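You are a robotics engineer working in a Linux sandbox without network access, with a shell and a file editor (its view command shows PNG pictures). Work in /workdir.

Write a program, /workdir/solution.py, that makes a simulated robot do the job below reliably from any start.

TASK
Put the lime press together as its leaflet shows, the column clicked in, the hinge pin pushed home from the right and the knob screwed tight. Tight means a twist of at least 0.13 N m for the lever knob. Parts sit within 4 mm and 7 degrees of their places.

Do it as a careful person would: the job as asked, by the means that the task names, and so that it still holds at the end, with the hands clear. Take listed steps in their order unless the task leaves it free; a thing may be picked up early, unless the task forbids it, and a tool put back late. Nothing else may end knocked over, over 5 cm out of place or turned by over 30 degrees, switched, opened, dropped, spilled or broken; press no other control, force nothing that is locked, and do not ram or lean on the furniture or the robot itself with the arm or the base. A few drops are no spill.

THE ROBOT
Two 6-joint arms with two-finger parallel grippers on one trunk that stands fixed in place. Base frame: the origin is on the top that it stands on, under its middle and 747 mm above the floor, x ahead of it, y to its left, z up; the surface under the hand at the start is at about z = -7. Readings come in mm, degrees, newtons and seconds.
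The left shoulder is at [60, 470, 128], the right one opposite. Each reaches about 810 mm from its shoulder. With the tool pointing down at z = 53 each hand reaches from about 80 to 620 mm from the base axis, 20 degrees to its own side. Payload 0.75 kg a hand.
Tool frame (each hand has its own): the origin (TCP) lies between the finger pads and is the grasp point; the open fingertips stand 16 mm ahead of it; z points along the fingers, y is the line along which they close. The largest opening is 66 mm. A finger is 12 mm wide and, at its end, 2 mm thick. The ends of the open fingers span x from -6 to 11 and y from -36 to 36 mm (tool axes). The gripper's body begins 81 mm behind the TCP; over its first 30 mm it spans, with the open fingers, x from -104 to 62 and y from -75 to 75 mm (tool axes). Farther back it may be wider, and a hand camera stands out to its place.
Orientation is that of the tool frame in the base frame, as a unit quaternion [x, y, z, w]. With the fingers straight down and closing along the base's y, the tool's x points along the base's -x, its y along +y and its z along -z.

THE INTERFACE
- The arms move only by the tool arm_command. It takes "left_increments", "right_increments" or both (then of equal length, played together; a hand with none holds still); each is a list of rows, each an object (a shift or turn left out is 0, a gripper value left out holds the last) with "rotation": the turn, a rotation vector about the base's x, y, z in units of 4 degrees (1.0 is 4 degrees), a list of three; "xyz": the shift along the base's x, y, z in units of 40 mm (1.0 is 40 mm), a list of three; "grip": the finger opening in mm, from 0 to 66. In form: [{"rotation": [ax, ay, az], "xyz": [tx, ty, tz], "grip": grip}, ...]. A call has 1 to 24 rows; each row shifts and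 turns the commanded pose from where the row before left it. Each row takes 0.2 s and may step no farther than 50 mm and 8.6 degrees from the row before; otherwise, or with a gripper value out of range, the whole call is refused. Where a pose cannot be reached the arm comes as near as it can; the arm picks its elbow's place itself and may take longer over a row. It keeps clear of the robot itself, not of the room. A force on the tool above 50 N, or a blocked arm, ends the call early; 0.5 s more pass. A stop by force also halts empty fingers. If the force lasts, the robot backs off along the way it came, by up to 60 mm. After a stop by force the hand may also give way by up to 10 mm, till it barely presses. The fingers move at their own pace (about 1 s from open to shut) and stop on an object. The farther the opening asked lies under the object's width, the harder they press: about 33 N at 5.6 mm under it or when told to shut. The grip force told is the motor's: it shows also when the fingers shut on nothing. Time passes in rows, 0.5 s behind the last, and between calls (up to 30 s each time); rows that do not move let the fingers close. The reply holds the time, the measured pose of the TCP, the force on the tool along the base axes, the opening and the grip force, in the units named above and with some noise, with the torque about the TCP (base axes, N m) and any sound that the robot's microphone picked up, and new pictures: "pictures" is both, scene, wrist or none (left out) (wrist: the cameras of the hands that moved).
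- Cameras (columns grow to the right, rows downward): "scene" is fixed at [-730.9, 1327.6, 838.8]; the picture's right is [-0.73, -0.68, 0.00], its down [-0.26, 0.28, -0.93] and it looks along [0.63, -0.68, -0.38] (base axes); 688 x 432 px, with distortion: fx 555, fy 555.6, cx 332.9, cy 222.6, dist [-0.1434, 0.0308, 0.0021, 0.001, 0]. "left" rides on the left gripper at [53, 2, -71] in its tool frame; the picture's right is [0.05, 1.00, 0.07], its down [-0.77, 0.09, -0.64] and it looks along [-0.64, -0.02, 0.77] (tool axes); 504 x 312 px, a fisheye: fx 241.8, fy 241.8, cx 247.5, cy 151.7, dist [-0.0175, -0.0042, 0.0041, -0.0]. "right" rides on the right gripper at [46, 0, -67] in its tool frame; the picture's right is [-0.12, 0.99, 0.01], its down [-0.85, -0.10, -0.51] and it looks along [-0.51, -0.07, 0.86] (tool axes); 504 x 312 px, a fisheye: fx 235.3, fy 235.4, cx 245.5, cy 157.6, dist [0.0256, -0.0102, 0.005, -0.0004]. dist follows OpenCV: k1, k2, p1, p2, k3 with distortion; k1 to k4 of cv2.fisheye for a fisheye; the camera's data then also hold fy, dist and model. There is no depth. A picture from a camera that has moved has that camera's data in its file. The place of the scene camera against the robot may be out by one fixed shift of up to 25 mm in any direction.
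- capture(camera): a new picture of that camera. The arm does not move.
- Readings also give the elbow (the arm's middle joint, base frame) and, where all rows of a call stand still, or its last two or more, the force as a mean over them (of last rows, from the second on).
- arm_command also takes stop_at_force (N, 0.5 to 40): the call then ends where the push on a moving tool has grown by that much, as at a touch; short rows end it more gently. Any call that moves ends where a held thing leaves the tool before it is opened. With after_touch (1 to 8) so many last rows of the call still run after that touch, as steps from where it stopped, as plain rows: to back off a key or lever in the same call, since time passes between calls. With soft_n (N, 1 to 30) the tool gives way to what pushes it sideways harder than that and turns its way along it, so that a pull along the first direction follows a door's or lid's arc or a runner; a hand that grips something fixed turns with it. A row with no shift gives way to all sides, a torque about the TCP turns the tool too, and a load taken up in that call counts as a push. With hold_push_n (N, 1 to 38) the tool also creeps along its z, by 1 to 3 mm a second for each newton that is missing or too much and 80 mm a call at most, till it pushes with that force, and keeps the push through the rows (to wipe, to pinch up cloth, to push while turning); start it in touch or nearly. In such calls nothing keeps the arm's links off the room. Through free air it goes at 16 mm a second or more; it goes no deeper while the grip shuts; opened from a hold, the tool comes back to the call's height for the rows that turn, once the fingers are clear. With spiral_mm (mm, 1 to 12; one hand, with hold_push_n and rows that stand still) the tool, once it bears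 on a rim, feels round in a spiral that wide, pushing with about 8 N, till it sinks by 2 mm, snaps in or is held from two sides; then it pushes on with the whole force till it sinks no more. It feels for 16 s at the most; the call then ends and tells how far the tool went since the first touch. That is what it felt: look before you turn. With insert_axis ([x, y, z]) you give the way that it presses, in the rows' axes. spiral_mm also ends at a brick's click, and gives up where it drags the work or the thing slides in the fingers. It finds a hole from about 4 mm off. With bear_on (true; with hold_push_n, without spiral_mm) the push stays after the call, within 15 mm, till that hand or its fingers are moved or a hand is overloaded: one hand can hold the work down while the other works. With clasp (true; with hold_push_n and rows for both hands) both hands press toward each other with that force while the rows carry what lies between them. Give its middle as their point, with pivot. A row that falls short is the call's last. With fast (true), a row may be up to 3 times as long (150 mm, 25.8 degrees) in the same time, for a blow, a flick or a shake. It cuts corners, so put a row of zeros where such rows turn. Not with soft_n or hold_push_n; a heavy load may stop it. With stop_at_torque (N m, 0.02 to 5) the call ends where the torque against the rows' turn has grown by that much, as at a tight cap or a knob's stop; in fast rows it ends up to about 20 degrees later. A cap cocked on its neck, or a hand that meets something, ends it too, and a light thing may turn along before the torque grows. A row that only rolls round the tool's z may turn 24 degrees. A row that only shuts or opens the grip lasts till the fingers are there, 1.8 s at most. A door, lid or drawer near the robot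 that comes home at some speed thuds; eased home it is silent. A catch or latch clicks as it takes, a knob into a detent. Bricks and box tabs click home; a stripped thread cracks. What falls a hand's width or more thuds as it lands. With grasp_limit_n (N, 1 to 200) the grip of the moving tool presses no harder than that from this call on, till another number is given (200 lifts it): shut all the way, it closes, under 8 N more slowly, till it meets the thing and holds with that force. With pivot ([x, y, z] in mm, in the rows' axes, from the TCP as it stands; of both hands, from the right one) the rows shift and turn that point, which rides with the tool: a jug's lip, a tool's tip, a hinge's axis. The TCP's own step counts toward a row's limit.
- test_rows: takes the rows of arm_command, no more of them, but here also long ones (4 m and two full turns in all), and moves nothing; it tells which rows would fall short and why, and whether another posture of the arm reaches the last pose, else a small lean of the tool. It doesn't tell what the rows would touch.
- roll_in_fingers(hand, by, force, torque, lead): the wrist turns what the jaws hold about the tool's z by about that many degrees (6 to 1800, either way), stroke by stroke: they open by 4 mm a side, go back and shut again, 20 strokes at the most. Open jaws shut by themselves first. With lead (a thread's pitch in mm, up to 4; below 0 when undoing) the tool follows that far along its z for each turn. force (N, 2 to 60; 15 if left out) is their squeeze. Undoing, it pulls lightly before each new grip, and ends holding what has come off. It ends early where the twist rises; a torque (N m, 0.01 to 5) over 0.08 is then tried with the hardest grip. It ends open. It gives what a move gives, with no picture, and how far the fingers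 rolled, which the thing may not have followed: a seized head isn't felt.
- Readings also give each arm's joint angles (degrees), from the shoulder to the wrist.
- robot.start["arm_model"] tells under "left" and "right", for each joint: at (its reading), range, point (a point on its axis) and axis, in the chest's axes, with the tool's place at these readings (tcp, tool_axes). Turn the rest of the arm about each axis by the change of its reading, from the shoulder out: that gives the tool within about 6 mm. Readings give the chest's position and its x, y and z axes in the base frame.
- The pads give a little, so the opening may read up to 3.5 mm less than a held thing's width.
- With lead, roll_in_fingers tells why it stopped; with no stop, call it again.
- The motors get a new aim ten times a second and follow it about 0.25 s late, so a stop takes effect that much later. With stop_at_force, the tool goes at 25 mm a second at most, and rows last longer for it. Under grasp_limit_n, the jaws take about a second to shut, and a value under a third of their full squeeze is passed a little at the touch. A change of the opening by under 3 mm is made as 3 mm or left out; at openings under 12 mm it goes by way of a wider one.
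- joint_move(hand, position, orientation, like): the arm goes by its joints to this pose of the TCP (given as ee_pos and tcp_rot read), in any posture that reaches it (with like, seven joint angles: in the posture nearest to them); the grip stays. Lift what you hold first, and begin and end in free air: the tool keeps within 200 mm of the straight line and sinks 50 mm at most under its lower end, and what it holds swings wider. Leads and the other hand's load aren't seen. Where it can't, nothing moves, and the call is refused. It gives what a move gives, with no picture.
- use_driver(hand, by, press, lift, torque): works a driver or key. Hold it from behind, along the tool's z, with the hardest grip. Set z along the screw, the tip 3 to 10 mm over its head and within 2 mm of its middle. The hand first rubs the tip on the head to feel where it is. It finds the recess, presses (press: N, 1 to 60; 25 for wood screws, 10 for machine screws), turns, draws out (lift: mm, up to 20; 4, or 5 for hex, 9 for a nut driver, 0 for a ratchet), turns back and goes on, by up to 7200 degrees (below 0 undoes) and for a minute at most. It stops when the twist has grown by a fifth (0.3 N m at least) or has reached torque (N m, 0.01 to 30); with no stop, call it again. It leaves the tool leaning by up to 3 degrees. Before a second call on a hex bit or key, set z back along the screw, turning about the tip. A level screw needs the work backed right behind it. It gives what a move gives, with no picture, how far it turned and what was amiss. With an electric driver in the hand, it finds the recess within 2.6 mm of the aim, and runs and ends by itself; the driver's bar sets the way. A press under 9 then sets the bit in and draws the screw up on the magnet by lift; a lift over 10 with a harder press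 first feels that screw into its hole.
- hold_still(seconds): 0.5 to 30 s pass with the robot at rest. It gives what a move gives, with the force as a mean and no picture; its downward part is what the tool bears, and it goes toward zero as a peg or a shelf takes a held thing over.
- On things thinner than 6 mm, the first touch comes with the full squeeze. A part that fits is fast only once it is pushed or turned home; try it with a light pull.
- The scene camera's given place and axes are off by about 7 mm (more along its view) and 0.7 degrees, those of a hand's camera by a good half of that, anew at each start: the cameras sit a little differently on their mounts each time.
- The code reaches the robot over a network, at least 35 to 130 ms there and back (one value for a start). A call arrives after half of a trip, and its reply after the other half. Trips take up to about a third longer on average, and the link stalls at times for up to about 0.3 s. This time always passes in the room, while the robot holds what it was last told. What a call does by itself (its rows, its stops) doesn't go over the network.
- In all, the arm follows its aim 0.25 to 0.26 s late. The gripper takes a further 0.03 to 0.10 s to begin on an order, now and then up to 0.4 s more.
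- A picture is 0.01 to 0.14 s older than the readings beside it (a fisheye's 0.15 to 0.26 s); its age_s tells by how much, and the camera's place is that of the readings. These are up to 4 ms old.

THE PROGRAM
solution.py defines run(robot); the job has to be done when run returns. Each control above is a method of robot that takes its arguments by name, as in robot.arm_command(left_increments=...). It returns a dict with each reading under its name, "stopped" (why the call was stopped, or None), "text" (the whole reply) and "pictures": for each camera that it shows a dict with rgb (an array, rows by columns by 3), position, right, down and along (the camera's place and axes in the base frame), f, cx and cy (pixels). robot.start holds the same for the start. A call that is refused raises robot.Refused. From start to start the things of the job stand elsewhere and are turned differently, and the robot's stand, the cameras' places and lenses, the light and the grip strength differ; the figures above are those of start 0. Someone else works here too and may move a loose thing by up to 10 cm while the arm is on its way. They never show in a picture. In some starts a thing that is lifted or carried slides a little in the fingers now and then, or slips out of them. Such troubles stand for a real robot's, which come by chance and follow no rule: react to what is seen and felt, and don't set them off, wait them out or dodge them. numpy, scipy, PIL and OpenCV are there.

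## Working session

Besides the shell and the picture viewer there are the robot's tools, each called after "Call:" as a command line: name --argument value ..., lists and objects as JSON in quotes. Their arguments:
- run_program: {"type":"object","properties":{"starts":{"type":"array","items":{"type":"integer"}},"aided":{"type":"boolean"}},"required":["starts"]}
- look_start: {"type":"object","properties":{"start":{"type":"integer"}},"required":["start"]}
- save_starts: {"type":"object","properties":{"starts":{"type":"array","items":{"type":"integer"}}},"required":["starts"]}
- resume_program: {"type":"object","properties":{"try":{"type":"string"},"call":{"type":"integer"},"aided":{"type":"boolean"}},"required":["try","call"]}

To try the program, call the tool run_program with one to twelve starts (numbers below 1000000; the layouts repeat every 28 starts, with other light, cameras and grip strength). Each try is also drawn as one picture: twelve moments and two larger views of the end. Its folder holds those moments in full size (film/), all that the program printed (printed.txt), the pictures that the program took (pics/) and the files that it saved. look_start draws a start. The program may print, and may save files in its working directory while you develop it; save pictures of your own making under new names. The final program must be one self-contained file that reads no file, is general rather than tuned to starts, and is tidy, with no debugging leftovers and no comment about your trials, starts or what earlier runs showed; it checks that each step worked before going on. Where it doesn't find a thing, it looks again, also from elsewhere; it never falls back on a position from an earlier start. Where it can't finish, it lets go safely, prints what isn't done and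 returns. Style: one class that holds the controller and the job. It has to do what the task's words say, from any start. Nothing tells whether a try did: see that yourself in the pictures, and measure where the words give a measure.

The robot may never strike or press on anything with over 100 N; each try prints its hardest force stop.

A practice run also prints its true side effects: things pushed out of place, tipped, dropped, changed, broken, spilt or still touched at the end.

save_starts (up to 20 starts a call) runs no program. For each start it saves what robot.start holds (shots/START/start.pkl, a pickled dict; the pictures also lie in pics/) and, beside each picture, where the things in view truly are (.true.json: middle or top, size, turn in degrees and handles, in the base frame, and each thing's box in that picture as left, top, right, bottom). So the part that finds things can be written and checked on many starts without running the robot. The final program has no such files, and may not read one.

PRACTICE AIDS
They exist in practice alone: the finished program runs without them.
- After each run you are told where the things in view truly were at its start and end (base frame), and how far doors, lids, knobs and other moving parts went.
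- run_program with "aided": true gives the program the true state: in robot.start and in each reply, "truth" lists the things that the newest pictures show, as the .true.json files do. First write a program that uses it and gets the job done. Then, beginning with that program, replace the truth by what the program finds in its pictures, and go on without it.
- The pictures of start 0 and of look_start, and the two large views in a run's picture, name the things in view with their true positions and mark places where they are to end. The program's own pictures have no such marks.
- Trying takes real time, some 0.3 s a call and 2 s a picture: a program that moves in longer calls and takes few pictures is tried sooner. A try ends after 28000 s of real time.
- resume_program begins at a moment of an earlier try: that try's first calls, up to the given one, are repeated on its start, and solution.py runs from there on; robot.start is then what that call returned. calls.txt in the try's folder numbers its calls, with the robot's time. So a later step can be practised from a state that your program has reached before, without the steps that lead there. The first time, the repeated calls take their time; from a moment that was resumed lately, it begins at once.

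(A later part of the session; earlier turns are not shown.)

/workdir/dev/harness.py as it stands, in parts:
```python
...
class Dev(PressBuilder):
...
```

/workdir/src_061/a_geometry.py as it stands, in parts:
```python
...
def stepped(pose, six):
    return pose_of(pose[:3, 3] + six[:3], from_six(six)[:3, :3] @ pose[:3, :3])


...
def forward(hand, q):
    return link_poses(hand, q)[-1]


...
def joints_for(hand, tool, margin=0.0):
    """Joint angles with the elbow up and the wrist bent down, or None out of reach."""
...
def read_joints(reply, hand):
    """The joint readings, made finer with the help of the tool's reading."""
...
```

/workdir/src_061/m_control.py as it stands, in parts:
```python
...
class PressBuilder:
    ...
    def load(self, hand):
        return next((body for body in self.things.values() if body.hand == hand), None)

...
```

```bash
cd /workdir && cat src/p_handling.py | sed -n 330,600p
```

```text
        if not self.find_guide(name, [self.look(hand), self.view_from(self.side_post(name))]):
            raise RuntimeError(f"the {GUIDES[name][0]} isn't where it was")
        self.glide(hand, self.tool_for(name, depth + 16))
        self.feed(name, depth + 10, 4, 10)
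        self.compare(name)
        self.note_lead(hand)

    def compare(self, name):
        """Measures a held part against its guide from three sides."""
        post = self.side_post(name)
        views = [self.look(self.things[name].hand), self.view_from(post), self.view_from(self.side_post(name, post))]
        if not self.find_in_hand(name, views):
            raise RuntimeError(f"the {name} doesn't show in the fingers")
        guide = GUIDES[name][0]
        self.refit(views, {name: IN_HAND, guide if guide in HINGED else "press": ON_TABLE}, (6, 3, 2))
        self.refit(views, {name: IN_HAND, guide: IN_PLAY}, (2, 1, 0.7))

    def enter(self, name):
        """Feeds the held part past the ledges of its guide.  Where it catches, it feels round or tries anew."""
        hand, way, along = self.things[name].hand, self.way_in(name), self.things["base"].pose[:3, 0]
        guide, axes = self.things[GUIDES[name][0]], np.array([along, np.cross(way, along)])
        ledge, *close = LEDGES[name]
        past = self.depth(name) - self.scale * ledge - 2
        for attempt, peck in enumerate(PECKS):
            self.feed(name, past - 2.5, 1.5, 3.5, peck @ axes)
            if self.off_seat(name)[0] > past and attempt % 2 and name != "knob":
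                self.feel_round(hand, way)
                self.compare(name)
                self.feed(name, past - 2.5, 1.5, 3.5, steer=0.2)
            if self.off_seat(name)[0] <= past and not self.has_given_way(name):
                felt = axes @ step_between(self.tool_for(name, 0), self.tool(hand))[:3] * close
                guide.pose = shift(*felt @ axes) @ guide.pose
                return
            self.ease_back(name)
        raise RuntimeError(f"the {name} catches on the {GUIDES[name][0]}")

    def withdraw(self, name, out, step):
        """Draws the held part straight back till it is that far out of its seat."""
        hand, back = self.things[name].hand, -self.way_in(name)
        self.relax(hand)
        goal = shift(*(out - self.off_seat(name)[0]) * back) @ self.tool(hand)
        self.advance(hand, goal, back, step=step, patience=14, steer=0.5)

    def ease_back(self, name):
        """Frees a part that has caught, measures it anew, and takes a run-up."""
        self.withdraw(name, self.off_seat(name)[0] + 6, 2.5)
        self.compare(name)
        if self.feed(name, self.off_seat(name)[0] - 2, 1.5, 10, steer=0.5) < 1:
            self.note_lead(self.things[name].hand)

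    def lower(self, name):
        """Takes the held part down its guide till it bears on its seat.  Where it jams, it is eased back first."""
        steer = 0.2 if self.depth(name) > 27 else 1.0
        for step in (6, 3, 3, 2):
            self.feed(name, 14, step, 9, steer=steer)
            self.feed(name, -4, 2, 4, steer=steer)
            if self.off_seat(name)[0] < 2.5 + SHORT.get(name, 0):
                return
            self.ease_back(name)
        if not self.threaded(name):
            raise RuntimeError(f"the {name} jams on the {GUIDES[name][0]}")

    def inspect(self, name, hand):
        """Makes sure that a part that the hand has left sits in its seat."""
        left, middle = self.things[name].pose, apply(self.seat(name), self.shape(name).core)
        post = self.watch_post(OTHER[hand], middle, heading(self.things["base"].pose[:2, 1]), distances=(70, 110, 160))
        views = [self.look(hand), self.view_from(post)]
        self.find_guide(name, views)
        self.adopt(name, self.seat(name))
        if not self.confirm(views, name, IN_SEAT, [left, shift(z=7) @ self.seat(name)]):
            raise RuntimeError(f"the {name} doesn't show in its place")
        out, aside, angle = self.off_seat(name)
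        if abs(out) > 4.5 if name == "knob" else abs(out) > 3.5 or aside > 3.5 or angle > 5:
            raise RuntimeError(f"the {name} is off its seat")

    # ------------------------------------------------------------ the column, the pin and the knob

    def click_column(self):
        """Presses the column straight down, harder and harder, till it snaps in."""
        hand = self.things["column"].hand
        start = self.tool(hand)
        for _ in range(20):
            here = self.tool(hand)
            if self.clicked or self.reply[hand + "_force"][2] > 44:
                break
            upright = stepped(here, step_between(here, start) * (0.5, 0.5, 0, 0.6, 0.6, 0.6))
            if self.nudge(hand, upright, press=self.pressing(hand, -2.5 * UP, self.nose("column"))):
                break
        self.wait(1)
        if not self.clicked:
            raise RuntimeError("the column doesn't click in")

    def start_pin(self):
        """Brings the pin's tip into the lever's hole, under the eyes of both cameras."""
        hand, depth, post = self.things["pin"].hand, self.depth("pin"), self.side_post("pin")
        for _ in range(5):
            for out, step in ((depth + 3, 2), (depth - 4, 1.5)):
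                self.feed("pin", out, step, 6)
                views = [self.look(hand), self.view_from(post)]
                self.refit(views, {"press": ON_TABLE, "lever": AT_REST, "pin": IN_HAND}, (4, 2, 1))
            out, aside, _ = self.off_seat("pin")
            if out < depth - 1.8 and aside < 2.5:
                return
            self.withdraw("pin", depth + 7, 2.5)
        raise RuntimeError("the pin doesn't find its hole")

    def back_press(self, hand):
        """Sets the shut fingers against the head's collar across from the pin, where they leave the lever free."""
        way, options = self.way_in("pin"), []
        cloud = np.concatenate([self.obstacles(hand, ["head", "column", "pin"]), self.sweep("pin")[1].T], axis=1)
        spot = self.things["head"].pose @ shift(*self.scale * np.array([0, -14.75, 22]))
        for side, tilt, roll in itertools.product(range(15, 166, 25), (45, 60, 72, 82), range(0, 360, 45)):
            slant = turn("z", side) @ turn("y", -tilt) @ DOWN @ turn("z", roll)
            tool = spot @ slant @ shift(*-TIP)
            q = joints_for(hand, tool, 8)
            if slant[1, 2] > 0.45 and strain(q) < 12:
                squeeze = max(12 - arm_room(hand, q, 0, cloud, self.table), 0) / 2
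                options.append((strain(q) + squeeze ** 2 - 3 * slant[1, 2] - slant[2, 0], tool))
        if not options:
            raise RuntimeError("no hand can back the press")
        tool = min(options, key=lambda option: option[0])[1]
        self.set_grip(hand, 0)
        self.travel(hand, joints_for(hand, shift(*18 * way) @ tool))
        self.advance(hand, shift(*2 * way) @ tool, -way, step=4, patience=10)
        self.note_lead(hand)

    def drive_pin(self):
        """Twists the tight pin half way through the hinge under a push, which the other hand answers.

        The lever follows the pin, so the pin is also what holds the lever's hole in line with the column's.
        """
        hand, way, nose = self.things["pin"].hand, self.way_in("pin"), shift(*self.nose("pin"))
        other, needed, depths = OTHER[hand], self.off_seat("pin")[0] - 0.5 * self.depth("pin"), [0.0, 0.0]
        in_line = shift(*step_between(self.seat("pin"), self.things["base"].pose @ self.in_press("pin"))[:3])
        starts = {arm: self.tool(arm) for arm in HANDS}

        def went(arm):
            return (apply(self.tool(arm), PAD) - apply(starts[arm], PAD)) @ way

        def lag(arm):
            return norm(forward(arm, self.aim[arm])[:3, 3] - self.reply[arm + "_ee_pos"])

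        for count, angle in enumerate((0, 5, 10, 5, 0, -5, -10, -5) * 20):
            twisted = in_line @ nose @ from_six(np.r_[0, 0, 0, angle * way]) @ inverse(nose) @ starts[hand]
            ahead = went(hand) + depths[-1] - depths[-2] - in_line[:3, 3] @ way
            stopped = self.nudge(hand, shift(*ahead * way) @ twisted)
            for arm, force in ((other, -0.7), (hand, 0.8)) if count < 10 and max(map(lag, HANDS)) < 45 else ():
                harder = self.pressing(arm, force * way, apply(self.tool(arm), PAD))
                stopped = stopped or self.command(arm, [self.aim[arm] + harder])
            depths.append(went(hand) - went(other))
            stalled = count > 40 and depths[-1] - depths[-33] < 0.7
            if stopped or stalled or abs(went(other)) > 12 or depths[-1] > needed:
                break
        for share in (1 / 5, 1 / 4, 1 / 3, 1 / 2, 1):
            for arm in HANDS:
                at_ease = read_joints(self.reply, arm) + self.lead[arm]
                self.command(arm, [self.aim[arm] + share * (at_ease - self.aim[arm])])
        self.glide(other, shift(*25 * way) @ self.tool(other))

    def pinch_pin(self):
        """Squeezes the pin home between two fingertips, which stay above the hole that it comes out of."""
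        lever, head, rise = self.things["lever"], self.scale * PIN_HEAD, self.scale * 5.8
        home = head + 2 * self.scale * CHEEK_Y
        for _ in range(5):
            grips = [shift(z=self.scale * HINGE_Z) @ turn("y", tilt) @ turn("z", side) @ DOWN @ shift(*-TIP - rise * UP)
                     for tilt in range(-45, 46, 15) for side in (0, 180)]
            tools = [lever.pose @ shift(y=(head + self.off_seat("pin")[0]) / 2) @ grip for grip in grips]
            cloud = self.obstacles(without=["pin"])
            (_, index), hand = min(((easiest(hand, tools, UP, OPEN, cloud, self.table), hand) for hand in HANDS),
                                   key=lambda option: option[0][0])
            if index is None:
                break
            self.park(OTHER[hand])
            self.travel(hand, joints_for(hand, tools[index] @ shift(z=-25)), OPEN)
            views = [self.look(hand)]
            self.refit(views, {"lever": ON_TABLE})
            if not self.find_on_guide("pin", views) or home + self.off_seat("pin")[0] > OPEN - 4:
                raise RuntimeError("the pin hasn't gone in")
            tool = lever.pose @ shift(y=(head + self.off_seat("pin")[0]) / 2 - 1) @ grips[index]
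            self.advance(hand, tool, tool[:3, 2], step=5)
            self.set_grip(hand, 0, grasp_limit_n=200)
            self.wait(3)
            excess = self.opening(hand) - home
            self.let_go(hand)
            if excess > -1.5:
                self.adopt("pin", self.seat("pin") @ shift(-excess))
            if abs(excess) < 1.5:
                return
            rise += 1.5 * np.sign(excess)
        raise RuntimeError("the pin isn't home")

    def roll(self, hand, angle, pace):
        """Rolls the wrist to this angle, and returns the twist that the fingers then give."""
        aim = self.aim[hand]
        self.command(hand, list(np.linspace(aim, np.r_[aim[:5], angle], int(2 + abs(angle - aim[5]) / pace))[1:]))
        return -self.tool(hand)[:3, 2] @ self.reply[hand + "_torque"]

    def stroke(self, hand, angles, squeeze, enough):
        """Takes the knob anew and turns it through the wrist's angles till the twist is enough.  Returns the twists."""
        knob, twists = self.things["knob"], []
        self.set_grip(hand, knob.pinch.width + 16)
        self.roll(hand, angles[0], 23)
        for _ in range(2):
            self.refit([self.look(hand)], {"knob": (3, 3, 1.5, 0.1, 0.1, 0.1)})
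            here = self.tool(hand)
            goal = knob.pose @ turn("z", heading(-here[:3, 0] @ knob.pose[:3, :3])) @ knob.pinch.tool
            if norm(step_between(here, goal)[:3]) < 2:
                break
            self.nudge(hand, goal)
        self.set_grip(hand, 0, grasp_limit_n=squeeze)
        knob.hand, place = hand, knob.pose
        self.adopt("knob", place)
        self.nudge(hand, shift(z=-1) @ self.tool(hand))
        for angle in angles[1:]:
            twists.append(self.roll(hand, angle, 11))
            if twists[-1] > enough:
                break
        self.roll(hand, self.aim[hand][5] - max(twists[-1], 0) / JOINT_STIFFNESS[5], 11)
        knob.hand, knob.pose = None, place
        return twists

    def start_knob(self, hand):
        """Sets the knob on its stud, and gives it the first turn, which makes it stay there."""
        self.feed("knob", 0, 1.5, 3.5)
        self.park(OTHER[hand])
        self.set_grip(hand, 0, grasp_limit_n=10)
        self.roll(hand, 165, 11)

    def screw_knob(self, hand):
        """Runs the knob down with a grip so light that it slips before the press turns, and tightens it."""
        self.open_fingers(hand)
        self.adopt("knob", shift(z=self.off_seat("knob")[0]) @ self.seat("knob"))
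        snug, squeeze = False, 20
        for count in range(18):
            if snug or self.stroke(hand, [-165, *np.linspace(-155, 165, 10)], 10, 0.1)[-1] > 0.1 or count > 8:
                twists = self.stroke(hand, np.arange(0, 25, 2), squeeze, 3 * TIGHT)
                if max(twists) > 3 * TIGHT or sorted(twists)[-3] > 1.8 * TIGHT:
                    return
                snug = np.mean(twists[-5:]) > 0.1
                squeeze += 5 if snug else 0
        raise RuntimeError("the knob doesn't get tight")

    def straighten_lever(self, hand):
        """Takes the lever, which the twist has swung aside, back to the middle of its play by the knob."""
        self.set_grip(hand, 0, grasp_limit_n=8)
        for _ in range(3):
            views = self.press_views([OTHER[hand]] * 2)
            if self.confirm(views, "press", ON_TABLE) and self.find_guide("knob", views):
                across = self.things["base"].pose[:3, 1]
                back = -self.scale * STUD_X * (self.things["lever"].pose[:3, 0] @ across) * across
                if norm(back) < 2.5:
                    return
                self.advance(hand, shift(*back) @ self.tool(hand), unit(back), step=2, patience=12)
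                self.note_lead(hand)
```

```bash
cd /workdir && cat src/q_job.py src/n_seeing.py
```

```text
    # ------------------------------------------------------------ the job

    def shift_part(self, name, move):
        if not move:
            raise RuntimeError(f"no hand can move the {name}")
        self.take(name, move)
        self.put_down(name, move.goal)

    def fetch(self, name):
        """Takes a part with a grip that suits its seat, if need be by way of another place or the other hand."""
        base, body = self.things["base"].pose, self.things[name]
        limit = self.fitting_cost(name, base, None) + DETOUR[name] + 1
        for _ in range(3):
            cloud = self.obstacles(without=[name])
            ways = self.ways(name, body.pose, cloud)
            move = self.best_move(name, ways, self.seat(name), cloud, True)
            aside = None if move and (move.cost < limit or self.in_line(name)) else self.move_aside(name, base)
            if move and not (aside and aside.cost + aside.onward + DETOUR[name] < move.cost):
                self.take(name, move)
                body.spin = move.spin
                return
            if aside:
                self.shift_part(name, aside)
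            elif self.turn_over(name, ways):
                return
        raise RuntimeError(f"no grip brings the {name} to its seat")

    def turn_over(self, name, ways):
        """Passes a part from hand to hand.  Returns whether it is then ready for its seat; else it is stood upright."""
        plan = self.best_pass(name, ways[:16])
        if plan:
            self.take(name, plan.giver)
            plan = self.best_pass(name, [self.way_held(name)])
        if not plan:
            raise RuntimeError(f"no hand can turn the {name} over")
        self.pass_on(name, plan)
        if plan.onward:
            self.things[name].spin = inverse(self.seat(name)) @ plan.onward.start
        else:
            self.set_down(name)
        return bool(plan.onward)

    def explore(self):
        """Finds all the parts, with another survey from other places while one is missing."""
        for swing in (0, 6, -6):
            views = self.survey(swing)
            self.calibrate_on(views)
            self.find_surroundings(views)
            self.find_small_parts(views, [name for name in SEATS if name not in self.things])
            missing = [name for name in ("base", "rack", *SEATS) if name not in self.things]
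            if not missing:
                return
        raise RuntimeError("can't find the " + ", the ".join(missing))

    def persist(self, name, step, *arguments):
        """Does a step with a part.  After a mishap it takes stock and tries again."""
        for attempt in range(ATTEMPTS):
            try:
                if attempt:
                    self.take_stock(name)
                return step(*arguments)
            except RuntimeError as trouble:
                if attempt == ATTEMPTS - 1:
                    raise
                print(f"Trying again, as {trouble}.")

    def take_stock(self, name):
        """Gets the hands clear, and finds out where the press and this part are."""
        if self.things[name].hand:
            self.set_down(name)
        for hand in HANDS:
            self.travel(hand, raised(hand, self.joints(hand), 60))
            self.travel(hand, PARKED[hand], OPEN)
        body, base = self.things[name], self.things["base"]
        near, on_press = name != "base" and self.in_line(name, 45), inverse(base.pose) @ body.pose
        moved = not self.confirm(self.press_views(HANDS), "press", ON_TABLE, least=BEYOND_DOUBT)
        if moved:
            self.find_again("base")
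            for part in self.done:
                self.things[part].pose = base.pose @ self.in_press(part)
        if near:
            body.pose = base.pose @ on_press
            views = self.close_views(name)
            near = self.find_guide(name, views) and self.find_on_guide(name, views, BEYOND_DOUBT)
        if name != "base" and not near:
            self.find_again(name)
        if moved and name == "column":
            self.place_base()

    def set_down(self, name):
        """Lets a held part go where it stays by itself; else draws it off the press and stands it on the table."""
        if name == "base" or self.threaded(name):
            self.let_go(self.things[name].hand)
            return
        if self.in_line(name):
            self.withdraw(name, self.depth(name) + 22, 6)
        self.park(OTHER[self.things[name].hand])
        move = self.move_aside(name, self.things["base"].pose)
        if not move:
            raise RuntimeError(f"there is no place for the {name}")
        self.put_down(name, move.goal)

    def place_base(self):
        """Slides the base to where both arms can work on it, after clearing its way."""
        site = self.site_for_press()
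        if self.on_brink("pin"):
            site.blocking = ["pin", *(name for name in site.blocking if name != "pin")]
        for name in site.blocking:
            self.persist(name, self.clear_away, name, site.path)
        self.slide_base(site.path)

    def on_brink(self, name):
        """Whether a part lies at the rack's edge, where the least jolt may set it rolling."""
        body = self.things[name]
        place = flat(apply(body.pose, [body.shape.core]))
        return under(self.things["rack"], place, 8)[0] and not under(self.things["rack"], place, -8)[0]

    def clear_away(self, name, path):
        self.shift_part(name, self.move_aside(name, path[-1], path))

    def fit_part(self, name):
        body = self.things[name]
        if not (name == "pin" and self.threaded(name) and self.off_seat(name)[0] < 0.62 * self.depth(name)):
            self.fetch(name)
        hand = body.hand
        if not self.threaded(name):
            self.line_up(name)
            if name in LEDGES:
                self.enter(name)
            if name == "knob":
                self.start_knob(hand)
        if name == "pin":
            if hand:
                self.start_pin()
                self.back_press(OTHER[hand])
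                self.drive_pin()
                self.let_go(hand)
            self.pinch_pin()
        elif name == "knob":
            self.screw_knob(hand)
            self.straighten_lever(hand)
            self.let_go(hand)
            self.inspect(name, hand)
        else:
            self.lower(name)
            if name == "column":
                self.click_column()
            self.let_go(hand)
            if name != "column":
                self.inspect(name, hand)
        self.done.append(name)
        self.adopt("press", self.things["base"].pose)

    def build(self):
        try:
            self.explore()
            self.persist("base", self.place_base)
            for name in SEATS:
                self.persist(name, self.fit_part, name)
            print("The lime press is put together.")
        except (RuntimeError, self.robot.Refused) as trouble:
            print(f"Giving up, as {trouble}.  Not fitted:", ", ".join(name for name in SEATS if name not in self.done))
        self.clear_hands()

    def clear_hands(self):
        for hand in HANDS:
            try:
                for name in [name for name, body in self.things.items() if body.hand == hand]:
                    self.set_down(name)
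                self.park(hand)
            except (RuntimeError, self.robot.Refused) as trouble:
                print(f"The {hand} hand isn't clear, as {trouble}.")


def run(robot):
    PressBuilder(robot).build()
    # ------------------------------------------------------------ finding things

    def look(self, hand):
        """A view from the hand's camera, taken with the arm at rest."""
        self.wait(0.5)
        picture = self.robot.capture(camera=hand)["pictures"][hand]
        return prepare(Record(hand=hand, joints=read_joints(self.reply, hand), opening=self.opening(hand),
                              mount=self.mount[hand], lens=lens_of(picture), rgb=picture["rgb"]), self.errors)

    def survey(self, swing=0.0):
        """Views of the whole table; with a swing of the arms they are taken from other places."""
        views = []
        for hand in HANDS:
            self.travel(hand, PARKED[hand], OPEN)
        for hand in HANDS:
            for posture in [*(np.array(SURVEY[hand]) + swing * np.eye(6)[0]), PARKED[hand]]:
                if arm_room(hand, posture, OPEN, self.obstacles(hand), self.table) > 20:
                    self.travel(hand, posture)
                    views.append(self.look(hand))
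        return views

    def shape(self, name):
        return part_shape(name, 1.0 if name == "leaflet" else self.scale)

    def on_table(self, pose):
        return shift(*pose[:2, 3], self.table) @ turn("z", heading(pose[:2, 0]))

    def free_places(self, name, area, step):
        """Places in the area that no other thing takes up, with the levels that a part would lie on there."""
        places = lattice(*area, step).ravel()
        spots = [at_height(places, self.table)]
        across_blocks = [("rack", 25), ("rack", 40)] if name == "column" else []
        for other, height in (("rack", RACK_TOP), ("base", PLATE_TOP), *across_blocks):
            if other in self.things and other != name:
                spots.append(at_height(places[under(self.things[other], places, 4)], self.table + self.scale * height))
        spots = np.concatenate(spots)
        taken = KDTree(fixture_cloud() if name == "pin" else np.r_[self.clutter, fixture_cloud()])
        spots = spots[taken.query(spots + 12 * UP, distance_upper_bound=16)[0] > 15]
        for other, body in self.things.items():
            for corners in body.shape.cells.corners if other != name else ():
                local = apply(inverse(body.pose), spots + 6 * UP)
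                spots = spots[((local < corners.min(axis=0)) | (local > corners.max(axis=0))).any(axis=1)]
        return flat(spots), spots[:, 2]

    def rated(self, name, views, found):
        """Bodies fitted to the poses that a search found, the likeliest first."""
        others, bodies = [body for other, body in self.things.items() if other != name], []
        for score, pose in found:
            tipped = pose[2, 2] < 0.98
            lean = 7 if tipped or name in ("pin", "lever", "funnel") else 1
            body = body_of(self.shape(name), pose, np.array([5, 5, 1.5 + lean / 2, lean, lean, 6 + 6 * tipped]))
            fit(views, [body], others, (4, 2, 1) if tipped else (2, 1) if name in SEATS else (6, 3, 1.5))
            if name == "knob":
                body.pose = turned_by_hole(views, body)
            body.merit = body.support + min(score, 0.7)
            bodies.append(body)
        return sorted(bodies, key=lambda body: -body.merit)

    def sightings(self, name, views, area=WORK_AREA, tipped=False):
        """Where in the area a part may stand upright, or lie in any other way."""
        shape, rests, found = self.shape(name), resting_poses(name, self.scale), []
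        bare = blanked(views, [body for other, body in self.things.items() if other == "leaflet"])
        for rest in rests[1:] if tipped else rests[:1]:
            step = 8 if name == "base" else 5 if tipped and name not in TONES else 4
            places, levels = self.free_places(name, area, step)
            if name in TONES:
                core = at_height(places, levels + apply(rest, shape.core)[2])
                likely = tone_share(views, core, TONES[name]) > (0.55 if TONES[name] == GREEN else 0.4)
                places, levels = places[likely], levels[likely]
            if name == "column" and not tipped:
                levels[:] = self.table + self.scale * RACK_TOP
            if name == "funnel" and not tipped and "rack" in self.things:
                seat = apply(self.things["rack"].pose, self.scale * FUNNEL_IN_RACK)
                places, levels = np.r_[places, flat(seat)], np.r_[levels, seat[2]]
            upright = abs(rest[2, 2]) > 0.98
            yaws = ([0] if upright and name in ROUND else [0, 45, 90, 135] if upright and name == "column"
                    else np.arange(0, 360, 4 if shape.radius > 60 else 10 if name == "pin" else 20))
            if len(places):
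                found += search(bare, shape, rest, TONES.get(name, BRIGHT), places, levels, yaws, step)
        return self.rated(name, views, sorted(found, key=lambda item: -item[0])[:10])

    def keep(self, name, bodies):
        if bodies and bodies[0].support > CLEAR:
            self.things[name] = bodies[0]

    def calibrate_on(self, views):
        """Finds the arms' errors, the table's height and the size of the press, and with them its green parts."""
        fingers = [finger_sight([view for view in views if view.hand == hand]) for hand in HANDS]
        errors = calibrate(np.zeros(24), [], [], fingers, blurs=(12, 8, 4, 2, 1))[0]
        links = link_views([prepare(view, errors) for view in views])
        self.errors = calibrate(errors, views, links, fingers, blurs=(20, 8, 3, 1.2, 0.7))[0]
        self.table, self.scale, self.things = -4.0, 1.0, {}
        for names, blurs in ((("base",), (5, 2.5, 1.2)), (("holder", "head"), (2, 1, 0.7))):
            for name in names:
                for body in self.sightings(name, views)[:1]:
                    if name == "base" or (body.support > SURE and abs(body.pose[2, 3] - self.table) < 5):
                        self.things[name], body.pose = body, self.on_table(body.pose)
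            self.errors, rise, growth = calibrate(self.errors, views, links, fingers, [*self.things.values()], blurs)
            self.table, self.scale = self.table + rise, self.scale * growth
            for name, body in self.things.items():
                body.shape = self.shape(name)

    def find_surroundings(self, views):
        """Finds the leaflet, the rack with the column, and all coloured things that are no part of the job."""
        places = lattice(*WORK_AREA, 14).ravel()
        for name, tone, yaws in (("leaflet", BRIGHT, np.arange(-30, 31, 3)), ("rack", WOOD, np.arange(0, 360, 6))):
            found = search(views, self.shape(name), np.eye(4), tone, places, np.full(len(places), self.table), yaws, 14)
            self.keep(name, self.rated(name, views, found))
        if "rack" in self.things:
            seat = self.things["rack"].pose @ shift(*self.scale * COLUMN_IN_RACK)
            self.keep("column", self.rated("column", views, [(0.5, seat), (0.5, seat @ turn("z", 90))]))
        self.keep("lever", self.sightings("lever", views))
        places = lattice(WORK_AREA[0], WORK_AREA[1] + 200j, 6)
        vivid = tone_share(blanked(views, self.things.values()), at_height(places.ravel(), self.table + 30), VIVID)
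        vivid = ndimage.binary_fill_holes(vivid.reshape(places.shape) > 0.6)
        for body in self.things.values():
            vivid &= ~under(body, places, 15)
        places = places[ndimage.binary_dilation(ndimage.binary_opening(vivid), iterations=1)]
        self.clutter = np.concatenate([at_height(places, self.table + z) for z in (15, 35, 57)])

    def find_small_parts(self, views, names):
        """Gives these parts the places that suit them best together; one that stands nowhere may lie tipped."""

        def worth(choice):
            cores = [apply(body.pose, body.shape.core) for body in choice if body]
            apart = all(norm(a - b) > 20 for a, b in itertools.combinations(cores, 2))
            return apart * sum(body.merit for body in choice if body)

        for tipped in (False, True):
            missing = [name for name in names if name not in self.things]
            options = [[body for body in self.sightings(name, views, tipped=tipped) if body.support > SURE] + [None]
                       for name in missing]
            best = max(itertools.product(*options), key=worth)
            self.things.update({name: body for name, body in zip(missing, best) if body})
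```

```bash
cd /workdir && cat dev/calls.py | head -40; python dev/calls.py 066_start103 left 388 402; ls runs/066_start103 | head; cat dev/harness.py
```

```text
from harness import *
d=sorted(glob.glob(f'/workdir/runs/{sys.argv[1]}*'))[0];h=sys.argv[2]
for n,k,kw,r in pickle.load(open(d+'/calls.pkl','rb')):
    if int(sys.argv[3])<=n<=int(sys.argv[4]) and k!='capture':
        R=kw.get(h+'_increments',[]);print(n,k[:4],len(R),'cmd',40*np.sum([x['xyz'] for x in R],axis=0).round(3) if R else '','pos',r[h+'_ee_pos'],'q',read_joints(r,h),'F',r[h+'_force'],'o',r[h+'_opening'],r[h+'_gripper_force'],r['stopped'] or '')
388 arm_ 1 cmd [ 2.32  4.92 -5.56] pos [404.0, 215.0, 47.2] q [ -50.76   27.91   92.58   33.09   74.71 -126.16] F [0.8, 0.0, 1.2] o 11.5 0.0 
389 arm_ 1 cmd [ 0.4   0.92 -1.6 ] pos [404.1, 216.1, 45.9] q [ -50.69   27.96   92.81   33.19   74.5  -126.2 ] F [0.6, -1.2, 1.7] o 11.5 0.1 
390 arm_ 3 cmd [0. 0. 0.] pos [404.1, 216.2, 45.9] q [ -50.66   27.94   92.85   33.18   74.45 -126.19] F [-0.1, -0.3, 0.9] o 2.2 32.6 
391 arm_ 3 cmd [ 2.24 -2.48 50.72] pos [405.2, 217.2, 82.2] q [ -50.49   24.97   90.13   32.5    79.6  -122.53] F [1.4, -0.8, -3.3] o 1.8 32.1 
392 hold 0 cmd  pos [405.1, 217.2, 82.3] q [ -50.49   24.97   90.12   32.47   79.63 -122.51] F [1.2, -0.5, -3.5] o 1.8 33.6 
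394 arm_ 24 cmd [-139.92 -331.84  151.64] pos [216.2, -35.7, 410.7] q [-81.15  28.8   19.19  22.72  97.08 -38.32] F [1.3, -7.0, 3.5] o 1.8 32.7 
395 arm_ 5 cmd [ 14.64  -8.32 -59.36] pos [229.4, -42.8, 347.4] q [-79.21  19.32  48.62  21.02  79.71 -43.41] F [2.0, -9.5, 4.9] o 1.8 32.6 
396 hold 0 cmd  pos [229.4, -42.8, 347.4] q [-79.21  19.32  48.62  21.02  79.71 -43.41] F [2.3, -10.6, 5.8] o 1.8 32.7 
398 hold 0 cmd  pos [229.4, -42.8, 347.4] q [-79.21  19.32  48.62  21.02  79.71 -43.41] F [1.3, -10.4, 5.0] o 1.8 33.3 
400 arm_ 0 cmd  pos [229.4, -42.8, 347.4] q [-79.21  19.32  48.62  21.02  79.71 -43.41] F [1.6, -11.3, 5.3] o 1.8 32.6 
401 hold 0 cmd  pos [229.4, -42.8, 347.4] q [-79.21  19.32  48.62  21.02  79.71 -43.41] F [0.8, -11.2, 5.3] o 1.8 33.0 
calls.pkl
calls.txt
film
film.png
log.txt
pics
printed.txt
solution.py
state_105.pkl
state_1060.pkl
"""Development wrapper: counts calls, logs them, saves states and fits."""
import lib,traceback
from lib import *
BUDGET=[2000]
class Spy:
    def __init__(s,r,n=0): s.r=r;s.start=r.start;s.Refused=r.Refused;s.n=n;s.log=[];s.truth={}
    def __getattr__(s,k):
        def f(**kw):
            if len(s.log)>=BUDGET[0] or os.path.exists('/workdir/dev/STOP'): raise KeyError('budget')
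            rep=getattr(s.r,k)(**kw);s.n+=1;s.log.append((s.n,k,kw,{a:b for a,b in rep.items() if a not in('pictures','text') and (a!='truth' or k=='capture')}))
            for t in rep.get('truth') or []: s.truth[NAMES.get(t['name'],t['name'])]=t
            if rep.get('stopped'): say(s.n,'STOPPED',rep['stopped'])
            if rep.get('heard'): say(s.n,'HEARD',rep['heard'])
            return rep
        return f
_out=None
def say(*a):
    global _out
    if _out is None: _out=open('log.txt','a')
    print(*[np.round(x,2) if isinstance(x,(float,np.ndarray)) else x for x in a],file=_out,flush=True)
def raw(v): return Record(**{**{k:x for k,x in vars(v).items() if k not in('image','clear')},'rgb':os.getcwd()+f'/v/{v.n}.png'})
class Dev(PressBuilder):
    def __init__(s,robot,state=None):
        if robot: os.makedirs('v',exist_ok=True);lib.print=lambda *a:(say(s.robot.n,'!!',*a))
        if state is None: super().__init__(Spy(robot))
        else: s.restore(pickle.load(open(state,'rb')) if isinstance(state,str) else state);s.robot=Spy(robot,s.n) if robot else None;s.reply=robot.start if robot else s.last
    def state(s):
        d={k:x for k,x in vars(s).items() if k not in('robot','reply','things','shots','fitted','quiet')}
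        d['things']={n:Record(**{**vars(b),'shape':None}) for n,b in s.things.items()};d['n']=s.robot.n;d['truth']=s.robot.truth;d['last']={a:b for a,b in s.reply.items() if a not in('pictures','truth')};return pickle.loads(pickle.dumps(d))
    def restore(s,d):
        s.failed_grips=[];s.posts=[];s.clicked="column" in d["done"];vars(s).update(d)
        for n,b in s.things.items(): b.shape=s.shape(n)
    def save(s,tag): pickle.dump(s.state(),open(f'state_{tag}.pkl','wb'));say('==',tag,'call',s.robot.n,'t',s.reply['time'],'cpu',round(time.process_time()))
    def look(s,h):
        v=super().look(h);v.n=s.robot.n;cv2.imwrite(f'v/{v.n}.png',v.rgb[...,::-1]);pickle.dump(raw(v),open(f'v/{v.n}.pkl','wb'));return v
    def measure(s,views,spreads,*a,**k):
        keep=lib.fit;got=[];lib.fit=lambda *x:got.extend(keep(*x))
        try: B=super().measure(views,spreads,*a,**k)
        finally: lib.fit=keep
        if s.robot:
            s.shots.append((views,spreads,a,B,got))
            if not s.quiet: s.note(s.state(),*s.shots.pop())
        return B
    shots=[];quiet=False
    def note(s,st,views,spreads,a,B,got,tag=''):
        f=f'v/m{s.robot.n:04d}'
        while os.path.exists(f+'.pkl'): f+='b'
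        pickle.dump((st,[raw(v) for v in views],spreads,a,[b.pose for b in B]+[v.pose for v in got]),open(f+'.pkl','wb'))
        ch=lambda n,b:to_six(inverse(b.about)@b.pose@inverse(st['things']['base' if n=='press' else n].pose)@b.about).round(1)
        say(s.robot.n,'m'+tag,*[f'{n} s{b.support:.2f}/{b.seen:.0f} {ch(n,b)}' for n,b in zip(spreads,B)])
    def confirm(s,views,name,*a,**k):
        if not s.robot: return super().confirm(views,name,*a,**k)
        st=s.state();s.quiet=True;s.shots=[]
        try: r=super().confirm(views,name,*a,**k)
        finally: s.quiet=False
        P=s.things['base' if name=='press' else name].pose
        s.note(st,*max(s.shots,key=lambda x:x[3][0].support+np.allclose(x[3][0].pose,P)),str(len(s.shots))+('' if r else 'NO'));s.shots=[];return r
    def advance(s,hand,goal,*a,**k):
        n=s.robot.n;r=super().advance(hand,goal,*a,**k);e=step_between(s.tool(hand),goal);say(s.robot.n,f'adv {r:.1f} n{s.robot.n-n}',e[:3].round(1),f'r{norm(e[3:]):.1f} F',np.round(s.reply[hand+'_force']).astype(int));return r
    def set_grip(s,hand,*a,**k):
        r=super().set_grip(hand,*a,**k);a[0]<1 and say(s.robot.n,'grip',s.opening(hand),s.reply[hand+'_gripper_force']);return r
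    def explore(s):
        super().explore();say('scale',s.scale,'table',s.table,*[f'{n[:3]}{b.support*100:.0f}' for n,b in s.things.items()]);s.save('survey')
    def site_for_press(s):
        r=super().site_for_press();say('site',r.path[-1][:2,3],heading(r.path[-1][:2,0]),r.blocking,len(r.path),r.cost);return r
    def grasp(s,n,w,*a):
        say(s.robot.n,'# grasp',n,w.hand,f'c{w.cost:.1f}',to_six(w.grip.tool).round());s.save(f'{s.robot.n}');super().grasp(n,w,*a)
    def fit_part(s,n): s.save(f'{n}_{s.robot.n}');super().fit_part(n);say(s.robot.n,'## fitted',n,s.robot.n)
    def line_up(s,n): s.save(f'{n}_taken_{s.robot.n}');super().line_up(n);s.save(f'{n}_lined_{s.robot.n}')
    def take_stock(s,n): s.save(f'stock_{s.robot.n}');super().take_stock(n)
    def drive_pin(s):
        h=s.things['pin'].hand;o=OTHER[h];k=len(s.robot.log);way=s.way_in('pin');f=s.reply;B=s.things['base'].pose
        say(s.robot.n,'drive',np.array(s.off_seat('pin')),'lever',(step_between(B@s.in_press('pin'),s.seat('pin'))[:3]@B[:3,:3]).round(1))
        try: super().drive_pin()
        finally:
            R=[r for n,_,kw,r in s.robot.log[k:]];w=lambda r,a:(np.array(r[a+'_ee_pos'])-f[a+'_ee_pos'])@way
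            say(s.robot.n,'drove',*[f"{w(r,h)-w(r,o):.0f}/{-way@r[h+'_force']:.0f},{way@r[o+'_force']:.0f}" for r in R[:-10][::-max(3,len(R)//12)][::-1]],f'b{w(R[-2],o):.0f}')
    def stroke(s,*a): r=super().stroke(*a);say(s.robot.n,'stroke',np.array(r));return r
def guarded(c,f):
    try: f()
    except Exception: say('!! CRASH','\n'.join(l[:160] for l in traceback.format_exc(-4).split('\n')[1:] if l.strip(' ^~')))
    c.save('end');pickle.dump(c.robot.log,open('calls.pkl','wb'))
def view(v,e):
    if isinstance(v,str): v=pickle.load(open(v,'rb'))
    if isinstance(v.rgb,str): v.rgb=cv2.imread(v.rgb)[...,::-1].copy()
    return prepare(v,e)
def shot(path):
    st,V,spreads,a,poses=pickle.load(open(path,'rb'));c=Dev(None,st);return c,[view(v,c.errors) for v in V],spreads,a,poses
def survey_views(run):
    d=f'/workdir/runs/{run}';c=Dev(None,d+'/state_survey.pkl');N=sorted(int(os.path.basename(f)[:-4]) for f in glob.glob(d+'/v/[0-9]*.pkl'))
    return c,[view(f'{d}/v/{n}.pkl',c.errors) for n in N if n<=c.n][-17:]
def begin(robot):
    """the saved state among those named in dev/arg that suits the moment resumed"""
    best=None
    for pat in open('/workdir/dev/arg').read().split():
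        for f in glob.glob('/workdir/runs/'+pat):
            x=pickle.load(open(f,'rb'));st=x if isinstance(x,dict) else x[0]
            e=sum(norm(np.subtract(st['last'][h+'_ee_pos'],robot.start[h+'_ee_pos'])) for h in HANDS)+abs(st['last']['time']-robot.start['time'])/50-len(f)/1e4
            if best is None or e<best[0]: best=e,f,x,st
    e,f,x,st=best;BUDGET[0]=min(BUDGET[0],400);c=Dev(robot,st);c.robot.truth=st['truth'];say('from',f[14:],e)
    if not isinstance(x,dict):
        for k,p in zip(x[2],x[4]): c.adopt(k,p)
    return c
```

```bash
cd /workdir && grep -n -E "^ *39[3-5]\b" runs/066_start103/calls.txt | cut -c1-400; cd dev && cat > t41.py <<'E'
from harness import *
L=pickle.load(open('/workdir/runs/066_start103/calls.pkl','rb'))
for n,k,kw,r in L:
    if n in(392,394,395): print(n,{a:b for a,b in r.items() if 'right' not in a})
c=Dev(None,glob.glob('/workdir/runs/066_start103/state_funnel_taken_39*.pkl')[0])
P=forward('left',c.aim['left'])
for n,k,kw,r in L:
    if n in (394,395):
        for row in kw['left_increments']:
            P=stepped(P,np.r_[40*np.array(row['xyz']),4*np.array(row['rotation'])]);print(n,P[:3,3].round(),joints_for('left',P,0))
E
python t41.py; grep -n "def joints_for" -A32 ../src/a_geometry.py; grep -n "def strain" -A12 ../src/*.py | cut -d- -f3-; grep -n JOINT_LOW ../src/a_geometry.py
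```

```text
393:393 521.2 s capture
394:394 525.5 s arm_command
395:395 527.1 s arm_command
392 {'stopped': None, 'time': 521.1, 'left_ee_pos': [405.1, 217.2, 82.3], 'left_tcp_rot': [-0.491, 0.82, 0.139, 0.258], 'left_force': [1.2, -0.5, -3.5], 'left_mean force': [0.77, -0.27, -4.11], 'left_torque': [-0.1, -0.1, -0.07], 'left_opening': 1.8, 'left_gripper_force': 33.6, 'left_joint angles': [50.5, 25.0, 0.0, 90.1, -32.5, 79.6, 122.5], 'left_elbow': [174.9, 331.2, 374.9], 'chest position': [-0.0, 0.0, 128.0], 'chest axes': [[1.0, 0.0, 0.0], [0.0, 1.0, 0.0], [0.0, 0.0, 1.0]]}
394 {'stopped': None, 'time': 525.5, 'left_ee_pos': [216.2, -35.7, 410.7], 'left_tcp_rot': [0.265, 0.9, -0.164, 0.303], 'left_force': [1.3, -7.0, 3.5], 'left_torque': [0.12, 0.02, 0.03], 'left_opening': 1.8, 'left_gripper_force': 32.7, 'left_joint angles': [81.2, 28.8, 0.0, 19.2, -22.7, 97.1, 38.3], 'left_elbow': [90.1, 275.8, 361.9], 'left hand out of reach, approached as far as the arm can': 'row 17 (row 17: the arm is stretched; short by 12.0 mm and 3.0 degrees)', "left joints allow a turn about the tool's z of": [210.0, -140.0], 'chest position': [-0.0, 0.0, 128.0], 'chest axes': [[1.0, 0.0, 0.0], [0.0, 1.0, 0.0], [0.0, 0.0, 1.0]]}
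395 {'stopped': None, 'time': 527.1, 'left_ee_pos': [229.4, -42.8, 347.4], 'left_tcp_rot': [0.272, 0.904, -0.153, 0.291], 'left_force': [2.0, -9.5, 4.9], 'left_torque': [0.13, 0.02, 0.08], 'left_opening': 1.8, 'left_gripper_force': 32.6, 'left_joint angles': [79.2, 19.3, 0.0, 48.6, -21.0, 79.7, 43.4], 'left_elbow': [89.0, 317.1, 391.0], "left joints allow a turn about the tool's z of": [210.0, -130.0], 'chest position': [-0.0, 0.0, 128.0], 'chest axes': [[1.0, 0.0, 0.0], [0.0, 1.0, 0.0], [0.0, 0.0, 1.0]]}
394 [408. 212.  98.] [ -50.46   23.08   89.4    32.2    79.33 -122.88]
394 [410. 212. 118.] [ -50.46   22.11   86.99   32.15   82.34 -120.93]
394 [410. 212. 152.] [ -50.48   20.51   82.96   32.05   87.35 -117.7 ]
394 [408. 214. 185.] [ -50.49   18.9    78.93   31.96   92.36 -114.47]
394 [404. 186. 200.] [ -52.91   19.25   74.96   31.18   92.29 -108.64]
394 [398. 160. 215.] [ -55.32   19.61   70.98   30.39   92.23 -102.81]
394 [389. 134. 232.] [-57.74  19.97  67.    29.6   92.18 -96.98]
394 [378. 109. 249.] [-60.15  20.33  63.01  28.8   92.15 -91.14]
394 [365.  86. 267.] [-62.57  20.7   59.    28.01  92.13 -85.31]
394 [350.  64. 285.] [-64.99  21.08  54.98  27.22  92.13 -79.47]
394 [333.  44. 303.] [-67.41  21.47  50.94  26.42  92.15 -73.64]
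394 [315.  26. 323.] [-69.83  21.87  46.87  25.63  92.19 -67.8 ]
394 [295.  10. 342.] [-72.25  22.29  42.77  24.85  92.26 -61.96]
394 [274.  -4. 362.] [-74.68  22.73  38.62  24.07  92.37 -56.11]
394 [252. -16. 382.] [-77.1   23.22  34.38  23.29  92.52 -50.26]
394 [229. -26. 402.] [-79.53  23.76  30.02  22.53  92.73 -44.38]
394 [206. -33. 422.] [-81.96  24.42  25.42  21.78  93.07 -38.48]
394 [215. -50. 398.] [-81.19  25.91  28.19  21.56  89.49 -38.82]
394 [224. -66. 374.] [-80.42  27.41  30.94  21.34  85.93 -39.16]
394 [233. -80. 348.] [-79.65  28.91  33.67  21.11  82.38 -39.5 ]
394 [242. -92. 322.] [-78.87  30.42  36.39  20.88  78.83 -39.83]
394 [ 250. -103.  294.] [-78.09  31.94  39.1   20.64  75.28 -40.15]
394 [ 259. -111.  266.] [-77.3   33.45  41.81  20.39  71.74 -40.47]
394 [ 267. -118.  237.] [-76.51  34.97  44.52  20.13  68.2  -40.78]
395 [ 274. -124.  207.] [-75.72  36.48  47.22  19.87  64.67 -41.09]
395 [ 279. -126.  189.] [-75.25  37.39  48.84  19.7   62.54 -41.27]
395 [ 281. -127.  180.] [-75.01  37.85  49.65  19.62  61.48 -41.36]
395 [ 281. -127.  177.] [-74.93  38.    49.92  19.59  61.13 -41.39]
395 [ 281. -127.  177.] [-74.93  38.    49.92  19.59  61.13 -41.39]
126:def joints_for(hand, tool, margin=0.0):
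127-    """Joint angles with the elbow up and the wrist bent down, or None out of reach."""
128-    x, y, z = (tool[:3, 3] - tool[:3, 2] * HAND_LENGTH - SHOULDER[hand]).tolist()
129-    reach, upper = math.hypot(x, y, z), math.hypot(*UPPER_ARM)
130-    if not 100 < reach < upper + FOREARM - 1 - max(margin, 0):
131-        return None
132-    crank, waist = math.atan2(UPPER_ARM[0], UPPER_ARM[2]), math.atan2(y, x)
133-    lift = math.acos((upper ** 2 + reach ** 2 - FOREARM ** 2) / (2 * upper * reach))
134-    shoulder = math.atan2(math.hypot(x, y), z) - lift - crank
135-    elbow = crank + math.acos((reach ** 2 - upper ** 2 - FOREARM ** 2) / (2 * upper * FOREARM))
136-    a, b, c, d = math.cos(waist), math.sin(waist), math.cos(shoulder + elbow), math.sin(shoulder + elbow)
137-    rest = np.dot([(a * c, b * c, -d), (-b, a, 0), (a * d, b * d, c)], tool[:3, :3]).tolist()
138-    q = np.degrees((waist, shoulder, elbow, math.atan2(rest[1][2], rest[0][2]),
139-                    math.atan2(math.hypot(*rest[2][:2]), rest[2][2]), math.atan2(rest[2][1], -rest[2][0])))
140-    return q if min(np.minimum(q - JOINT_LOW, JOINT_HIGH - q).tolist()) > margin else None
141-
142-
143-def wrist_radius(q):
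144-    """How far the wrist is from the waist's axis, near which the arm can't be steered."""
145-    shoulder, forearm = math.radians(q[1]), math.radians(q[1] + q[2])
146-    return UPPER_ARM[0] * math.cos(shoulder) + UPPER_ARM[2] * math.sin(shoulder) + FOREARM * math.sin(forearm)
147-
148-
149-def read_tool(reply, hand):
150-    return pose_of(reply[hand + "_ee_pos"], Rotation.from_quat(reply[hand + "_tcp_rot"]).as_matrix())
151-
152-
153-def read_joints(reply, hand):
154-    """The joint readings, made finer with the help of the tool's reading."""
155-    q = np.delete(reply[hand + "_joint angles"], 2) * JOINT_SIGN[hand]
156-    weight = np.repeat([10.0, 20.0], 3)
157-    miss = step_between(forward(hand, q), read_tool(reply, hand))
158-    system = np.vstack([jacobian(hand, q) * weight[:, None], 25 * np.eye(6)])
../src/h_grips.py:56:def strain(q, heavy=False):
    """How awkward a posture is.  The shoulder can't lift a heavy part far out."""
    if q is None or q[4] < 14 or q[2] < 26 or wrist_radius(q) < 100:
        return np.inf
    elbow, forearm, wrist, roll = np.abs(q[2:]).tolist()
    excess = ((60 - elbow) / 20, (36 - elbow) / 5, (35 - wrist) / 15, (wrist - 110) / 10, (forearm - 60) / 35,
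              (roll - 140) / 20, (170 - wrist_radius(q)) / 35, heavy * (wrist_radius(q) - 450) / 20)
    return sum(part * part for part in excess if part > 0) + (forearm / 120) ** 2 + (roll / 300) ** 2


def easiest(hand, tools, lift, opening, cloud, floor, limit=np.inf, heavy=False):
    """Which of the tool's poses is easiest to reach, also backed off and lifted: its cost and its index."""
    options = []
95:JOINT_LOW = np.array([-175.0, -104, 2, -175, -105, -175])
140:    return q if min(np.minimum(q - JOINT_LOW, JOINT_HIGH - q).tolist()) > margin else None
```

```bash
cd /workdir/dev && cat > t41.py <<'E'
from harness import *
import collections,re
K=collections.Counter()
for d in sorted(glob.glob('/workdir/runs/0[56][0-9]_*')):
    if not os.path.exists(d+'/calls.pkl'): continue
    L=pickle.load(open(d+'/calls.pkl','rb'))
    for n,k,kw,r in L:
        for a in r:
            K[a.replace('left','X').replace('right','X')]+=1
            if 'reach' in a: h=a.split()[0];print(d[-13:],n,len(kw.get(h+'_increments',[])),a[:12],r[a],read_joints(r,h).round())
print(K)
E
python t41.py
```

```text
s/059_start31 350 2 left hand ou row 2 (row 2: the arm would meet the robot's body; short by 3.0 mm and 0.0 degrees) [ -53.  -23.  156.  -38.   30. -142.]
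s/059_start31 351 2 left hand ou row 1 (row 1: the arm would meet the robot's body; short by 6.0 mm and 0.0 degrees) [ -53.  -23.  156.  -38.   30. -142.]
s/059_start31 352 2 left hand ou row 1 (row 1: the arm would meet the robot's body; short by 6.0 mm and 1.0 degrees) [ -53.  -23.  156.  -38.   30. -142.]
s/059_start31 399 1 left hand ou row 1 (row 1: the arm would meet the robot's body; short by 4.0 mm and 0.0 degrees) [ -47.  -15.  152.  -38.   31. -127.]
s/059_start31 400 1 left hand ou row 1 (row 1: the arm would meet the robot's body; short by 4.0 mm and 0.0 degrees) [ -48.  -15.  152.  -38.   31. -127.]
s/059_start31 401 1 left hand ou row 1 (row 1: the arm would meet the robot's body; short by 5.0 mm and 0.0 degrees) [ -48.  -15.  152.  -38.   31. -127.]
s/059_start31 402 1 left hand ou row 1 (row 1: the arm would meet the robot's body; short by 5.0 mm and 0.0 degrees) [ -48.  -15.  152.  -38.   31. -127.]
s/059_start31 403 1 left hand ou row 1 (row 1: the arm would meet the robot's body; short by 5.0 mm and 0.0 degrees) [ -48.  -15.  152.  -38.   31. -127.]
s/059_start31 404 1 left hand ou row 1 (row 1: the arm would meet the robot's body; short by 5.0 mm and 0.0 degrees) [ -48.  -15.  152.  -38.   31. -127.]
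s/060_start44 1460 15 right hand o row 10 (row 10: the arm would meet the robot's body; short by 0.0 mm and 3.0 degrees) [ 94.  13.  74.  -5.  94. -52.]
s/060_start44 1472 6 right hand o row 2 (row 2: joint 6 at its end (1 is at the shoulder); short by 1.0 mm and 9.0 degrees) [ 94.  13.  72.  -5.  94. 175.]
s/060_start44 1473 6 right hand o row 1 (row 1: joint 6 at its end (1 is at the shoulder); short by 1.0 mm and 9.0 degrees) [ 94.  13.  72.  -5.  95. 175.]
s/060_start48 1020 1 left hand ou row 1 (row 1: the arm would meet the robot's body; short by 5.0 mm and 0.0 degrees) [-100.   25.  103.   40.   65. -116.]
s/060_start48 1021 1 left hand ou row 1 (row 1: the arm would meet the robot's body; short by 6.0 mm and 0.0 degrees) [-100.   25.  103.   40.   65. -116.]
s/060_start48 1350 2 right hand o row 2 (row 2: joint 5 at its end (1 is at the shoulder); short by 9.0 mm and 0.0 degrees) [ 75.  36.  34.  -1. 126. 164.]
s/060_start50 725 1 right hand o row 1 (row 1: the arm would meet the robot's body; short by 3.0 mm and 0.0 degrees) [  8. -19. 156.  22.  40. -83.]
s/060_start50 726 1 right hand o row 1 (row 1: the arm would meet the robot's body; short by 3.0 mm and 0.0 degrees) [  8. -19. 156.  22.  40. -83.]
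s/060_start50 727 1 right hand o row 1 (row 1: the arm would meet the robot's body; short by 4.0 mm and 0.0 degrees) [  8. -19. 156.  22.  40. -83.]
s/060_start50 728 1 right hand o row 1 (row 1: the arm would meet the robot's body; short by 3.0 mm and 0.0 degrees) [  8. -19. 156.  22.  40. -83.]
s/060_start50 730 1 right hand o row 1 (row 1: the arm would meet the robot's body; short by 3.0 mm and 0.0 degrees) [  8. -19. 156.  22.  40. -83.]
/066_start103 394 24 left hand ou row 17 (row 17: the arm is stretched; short by 12.0 mm and 3.0 degrees) [-81.  29.  19.  23.  97. -38.]
/066_start105 1217 20 left hand ou row 13 (row 13: the arm is stretched; short by 11.0 mm and 2.0 degrees) [-63.  35.  16.   8. 103. -14.]
Counter({'X_ee_pos': 98390, 'X_tcp_rot': 98390, 'X_force': 98390, 'X_torque': 98390, 'X_opening': 98390, 'X_gripper_force': 98390, 'X_joint angles': 98390, 'X_elbow': 98390, 'stopped': 59114, 'time': 49195, 'chest position': 49195, 'chest axes': 49195, "X joints allow a turn about the tool's z of": 39186, 'X_mean force': 26916, 'taken': 9919, 'truth': 9919, 'stops so far': 183, 'heard': 44, 'the X tool went since the first touch': 30, 'X hand out of reach, approached as far as the arm can': 22, 'stopped in row 2 (X hand)': 21, 'stopped in row 1 (X hand)': 8, 'stopped in row 4 (X hand)': 4, 'stopped in row 5 (X hand)': 3, 'stopped in row 3 (X hand)': 2, 'stopped in row 24 (X hand)': 1, 'stopped in row 16 (X hand)': 1, 'stopped in row 11 (X hand)': 1})
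```

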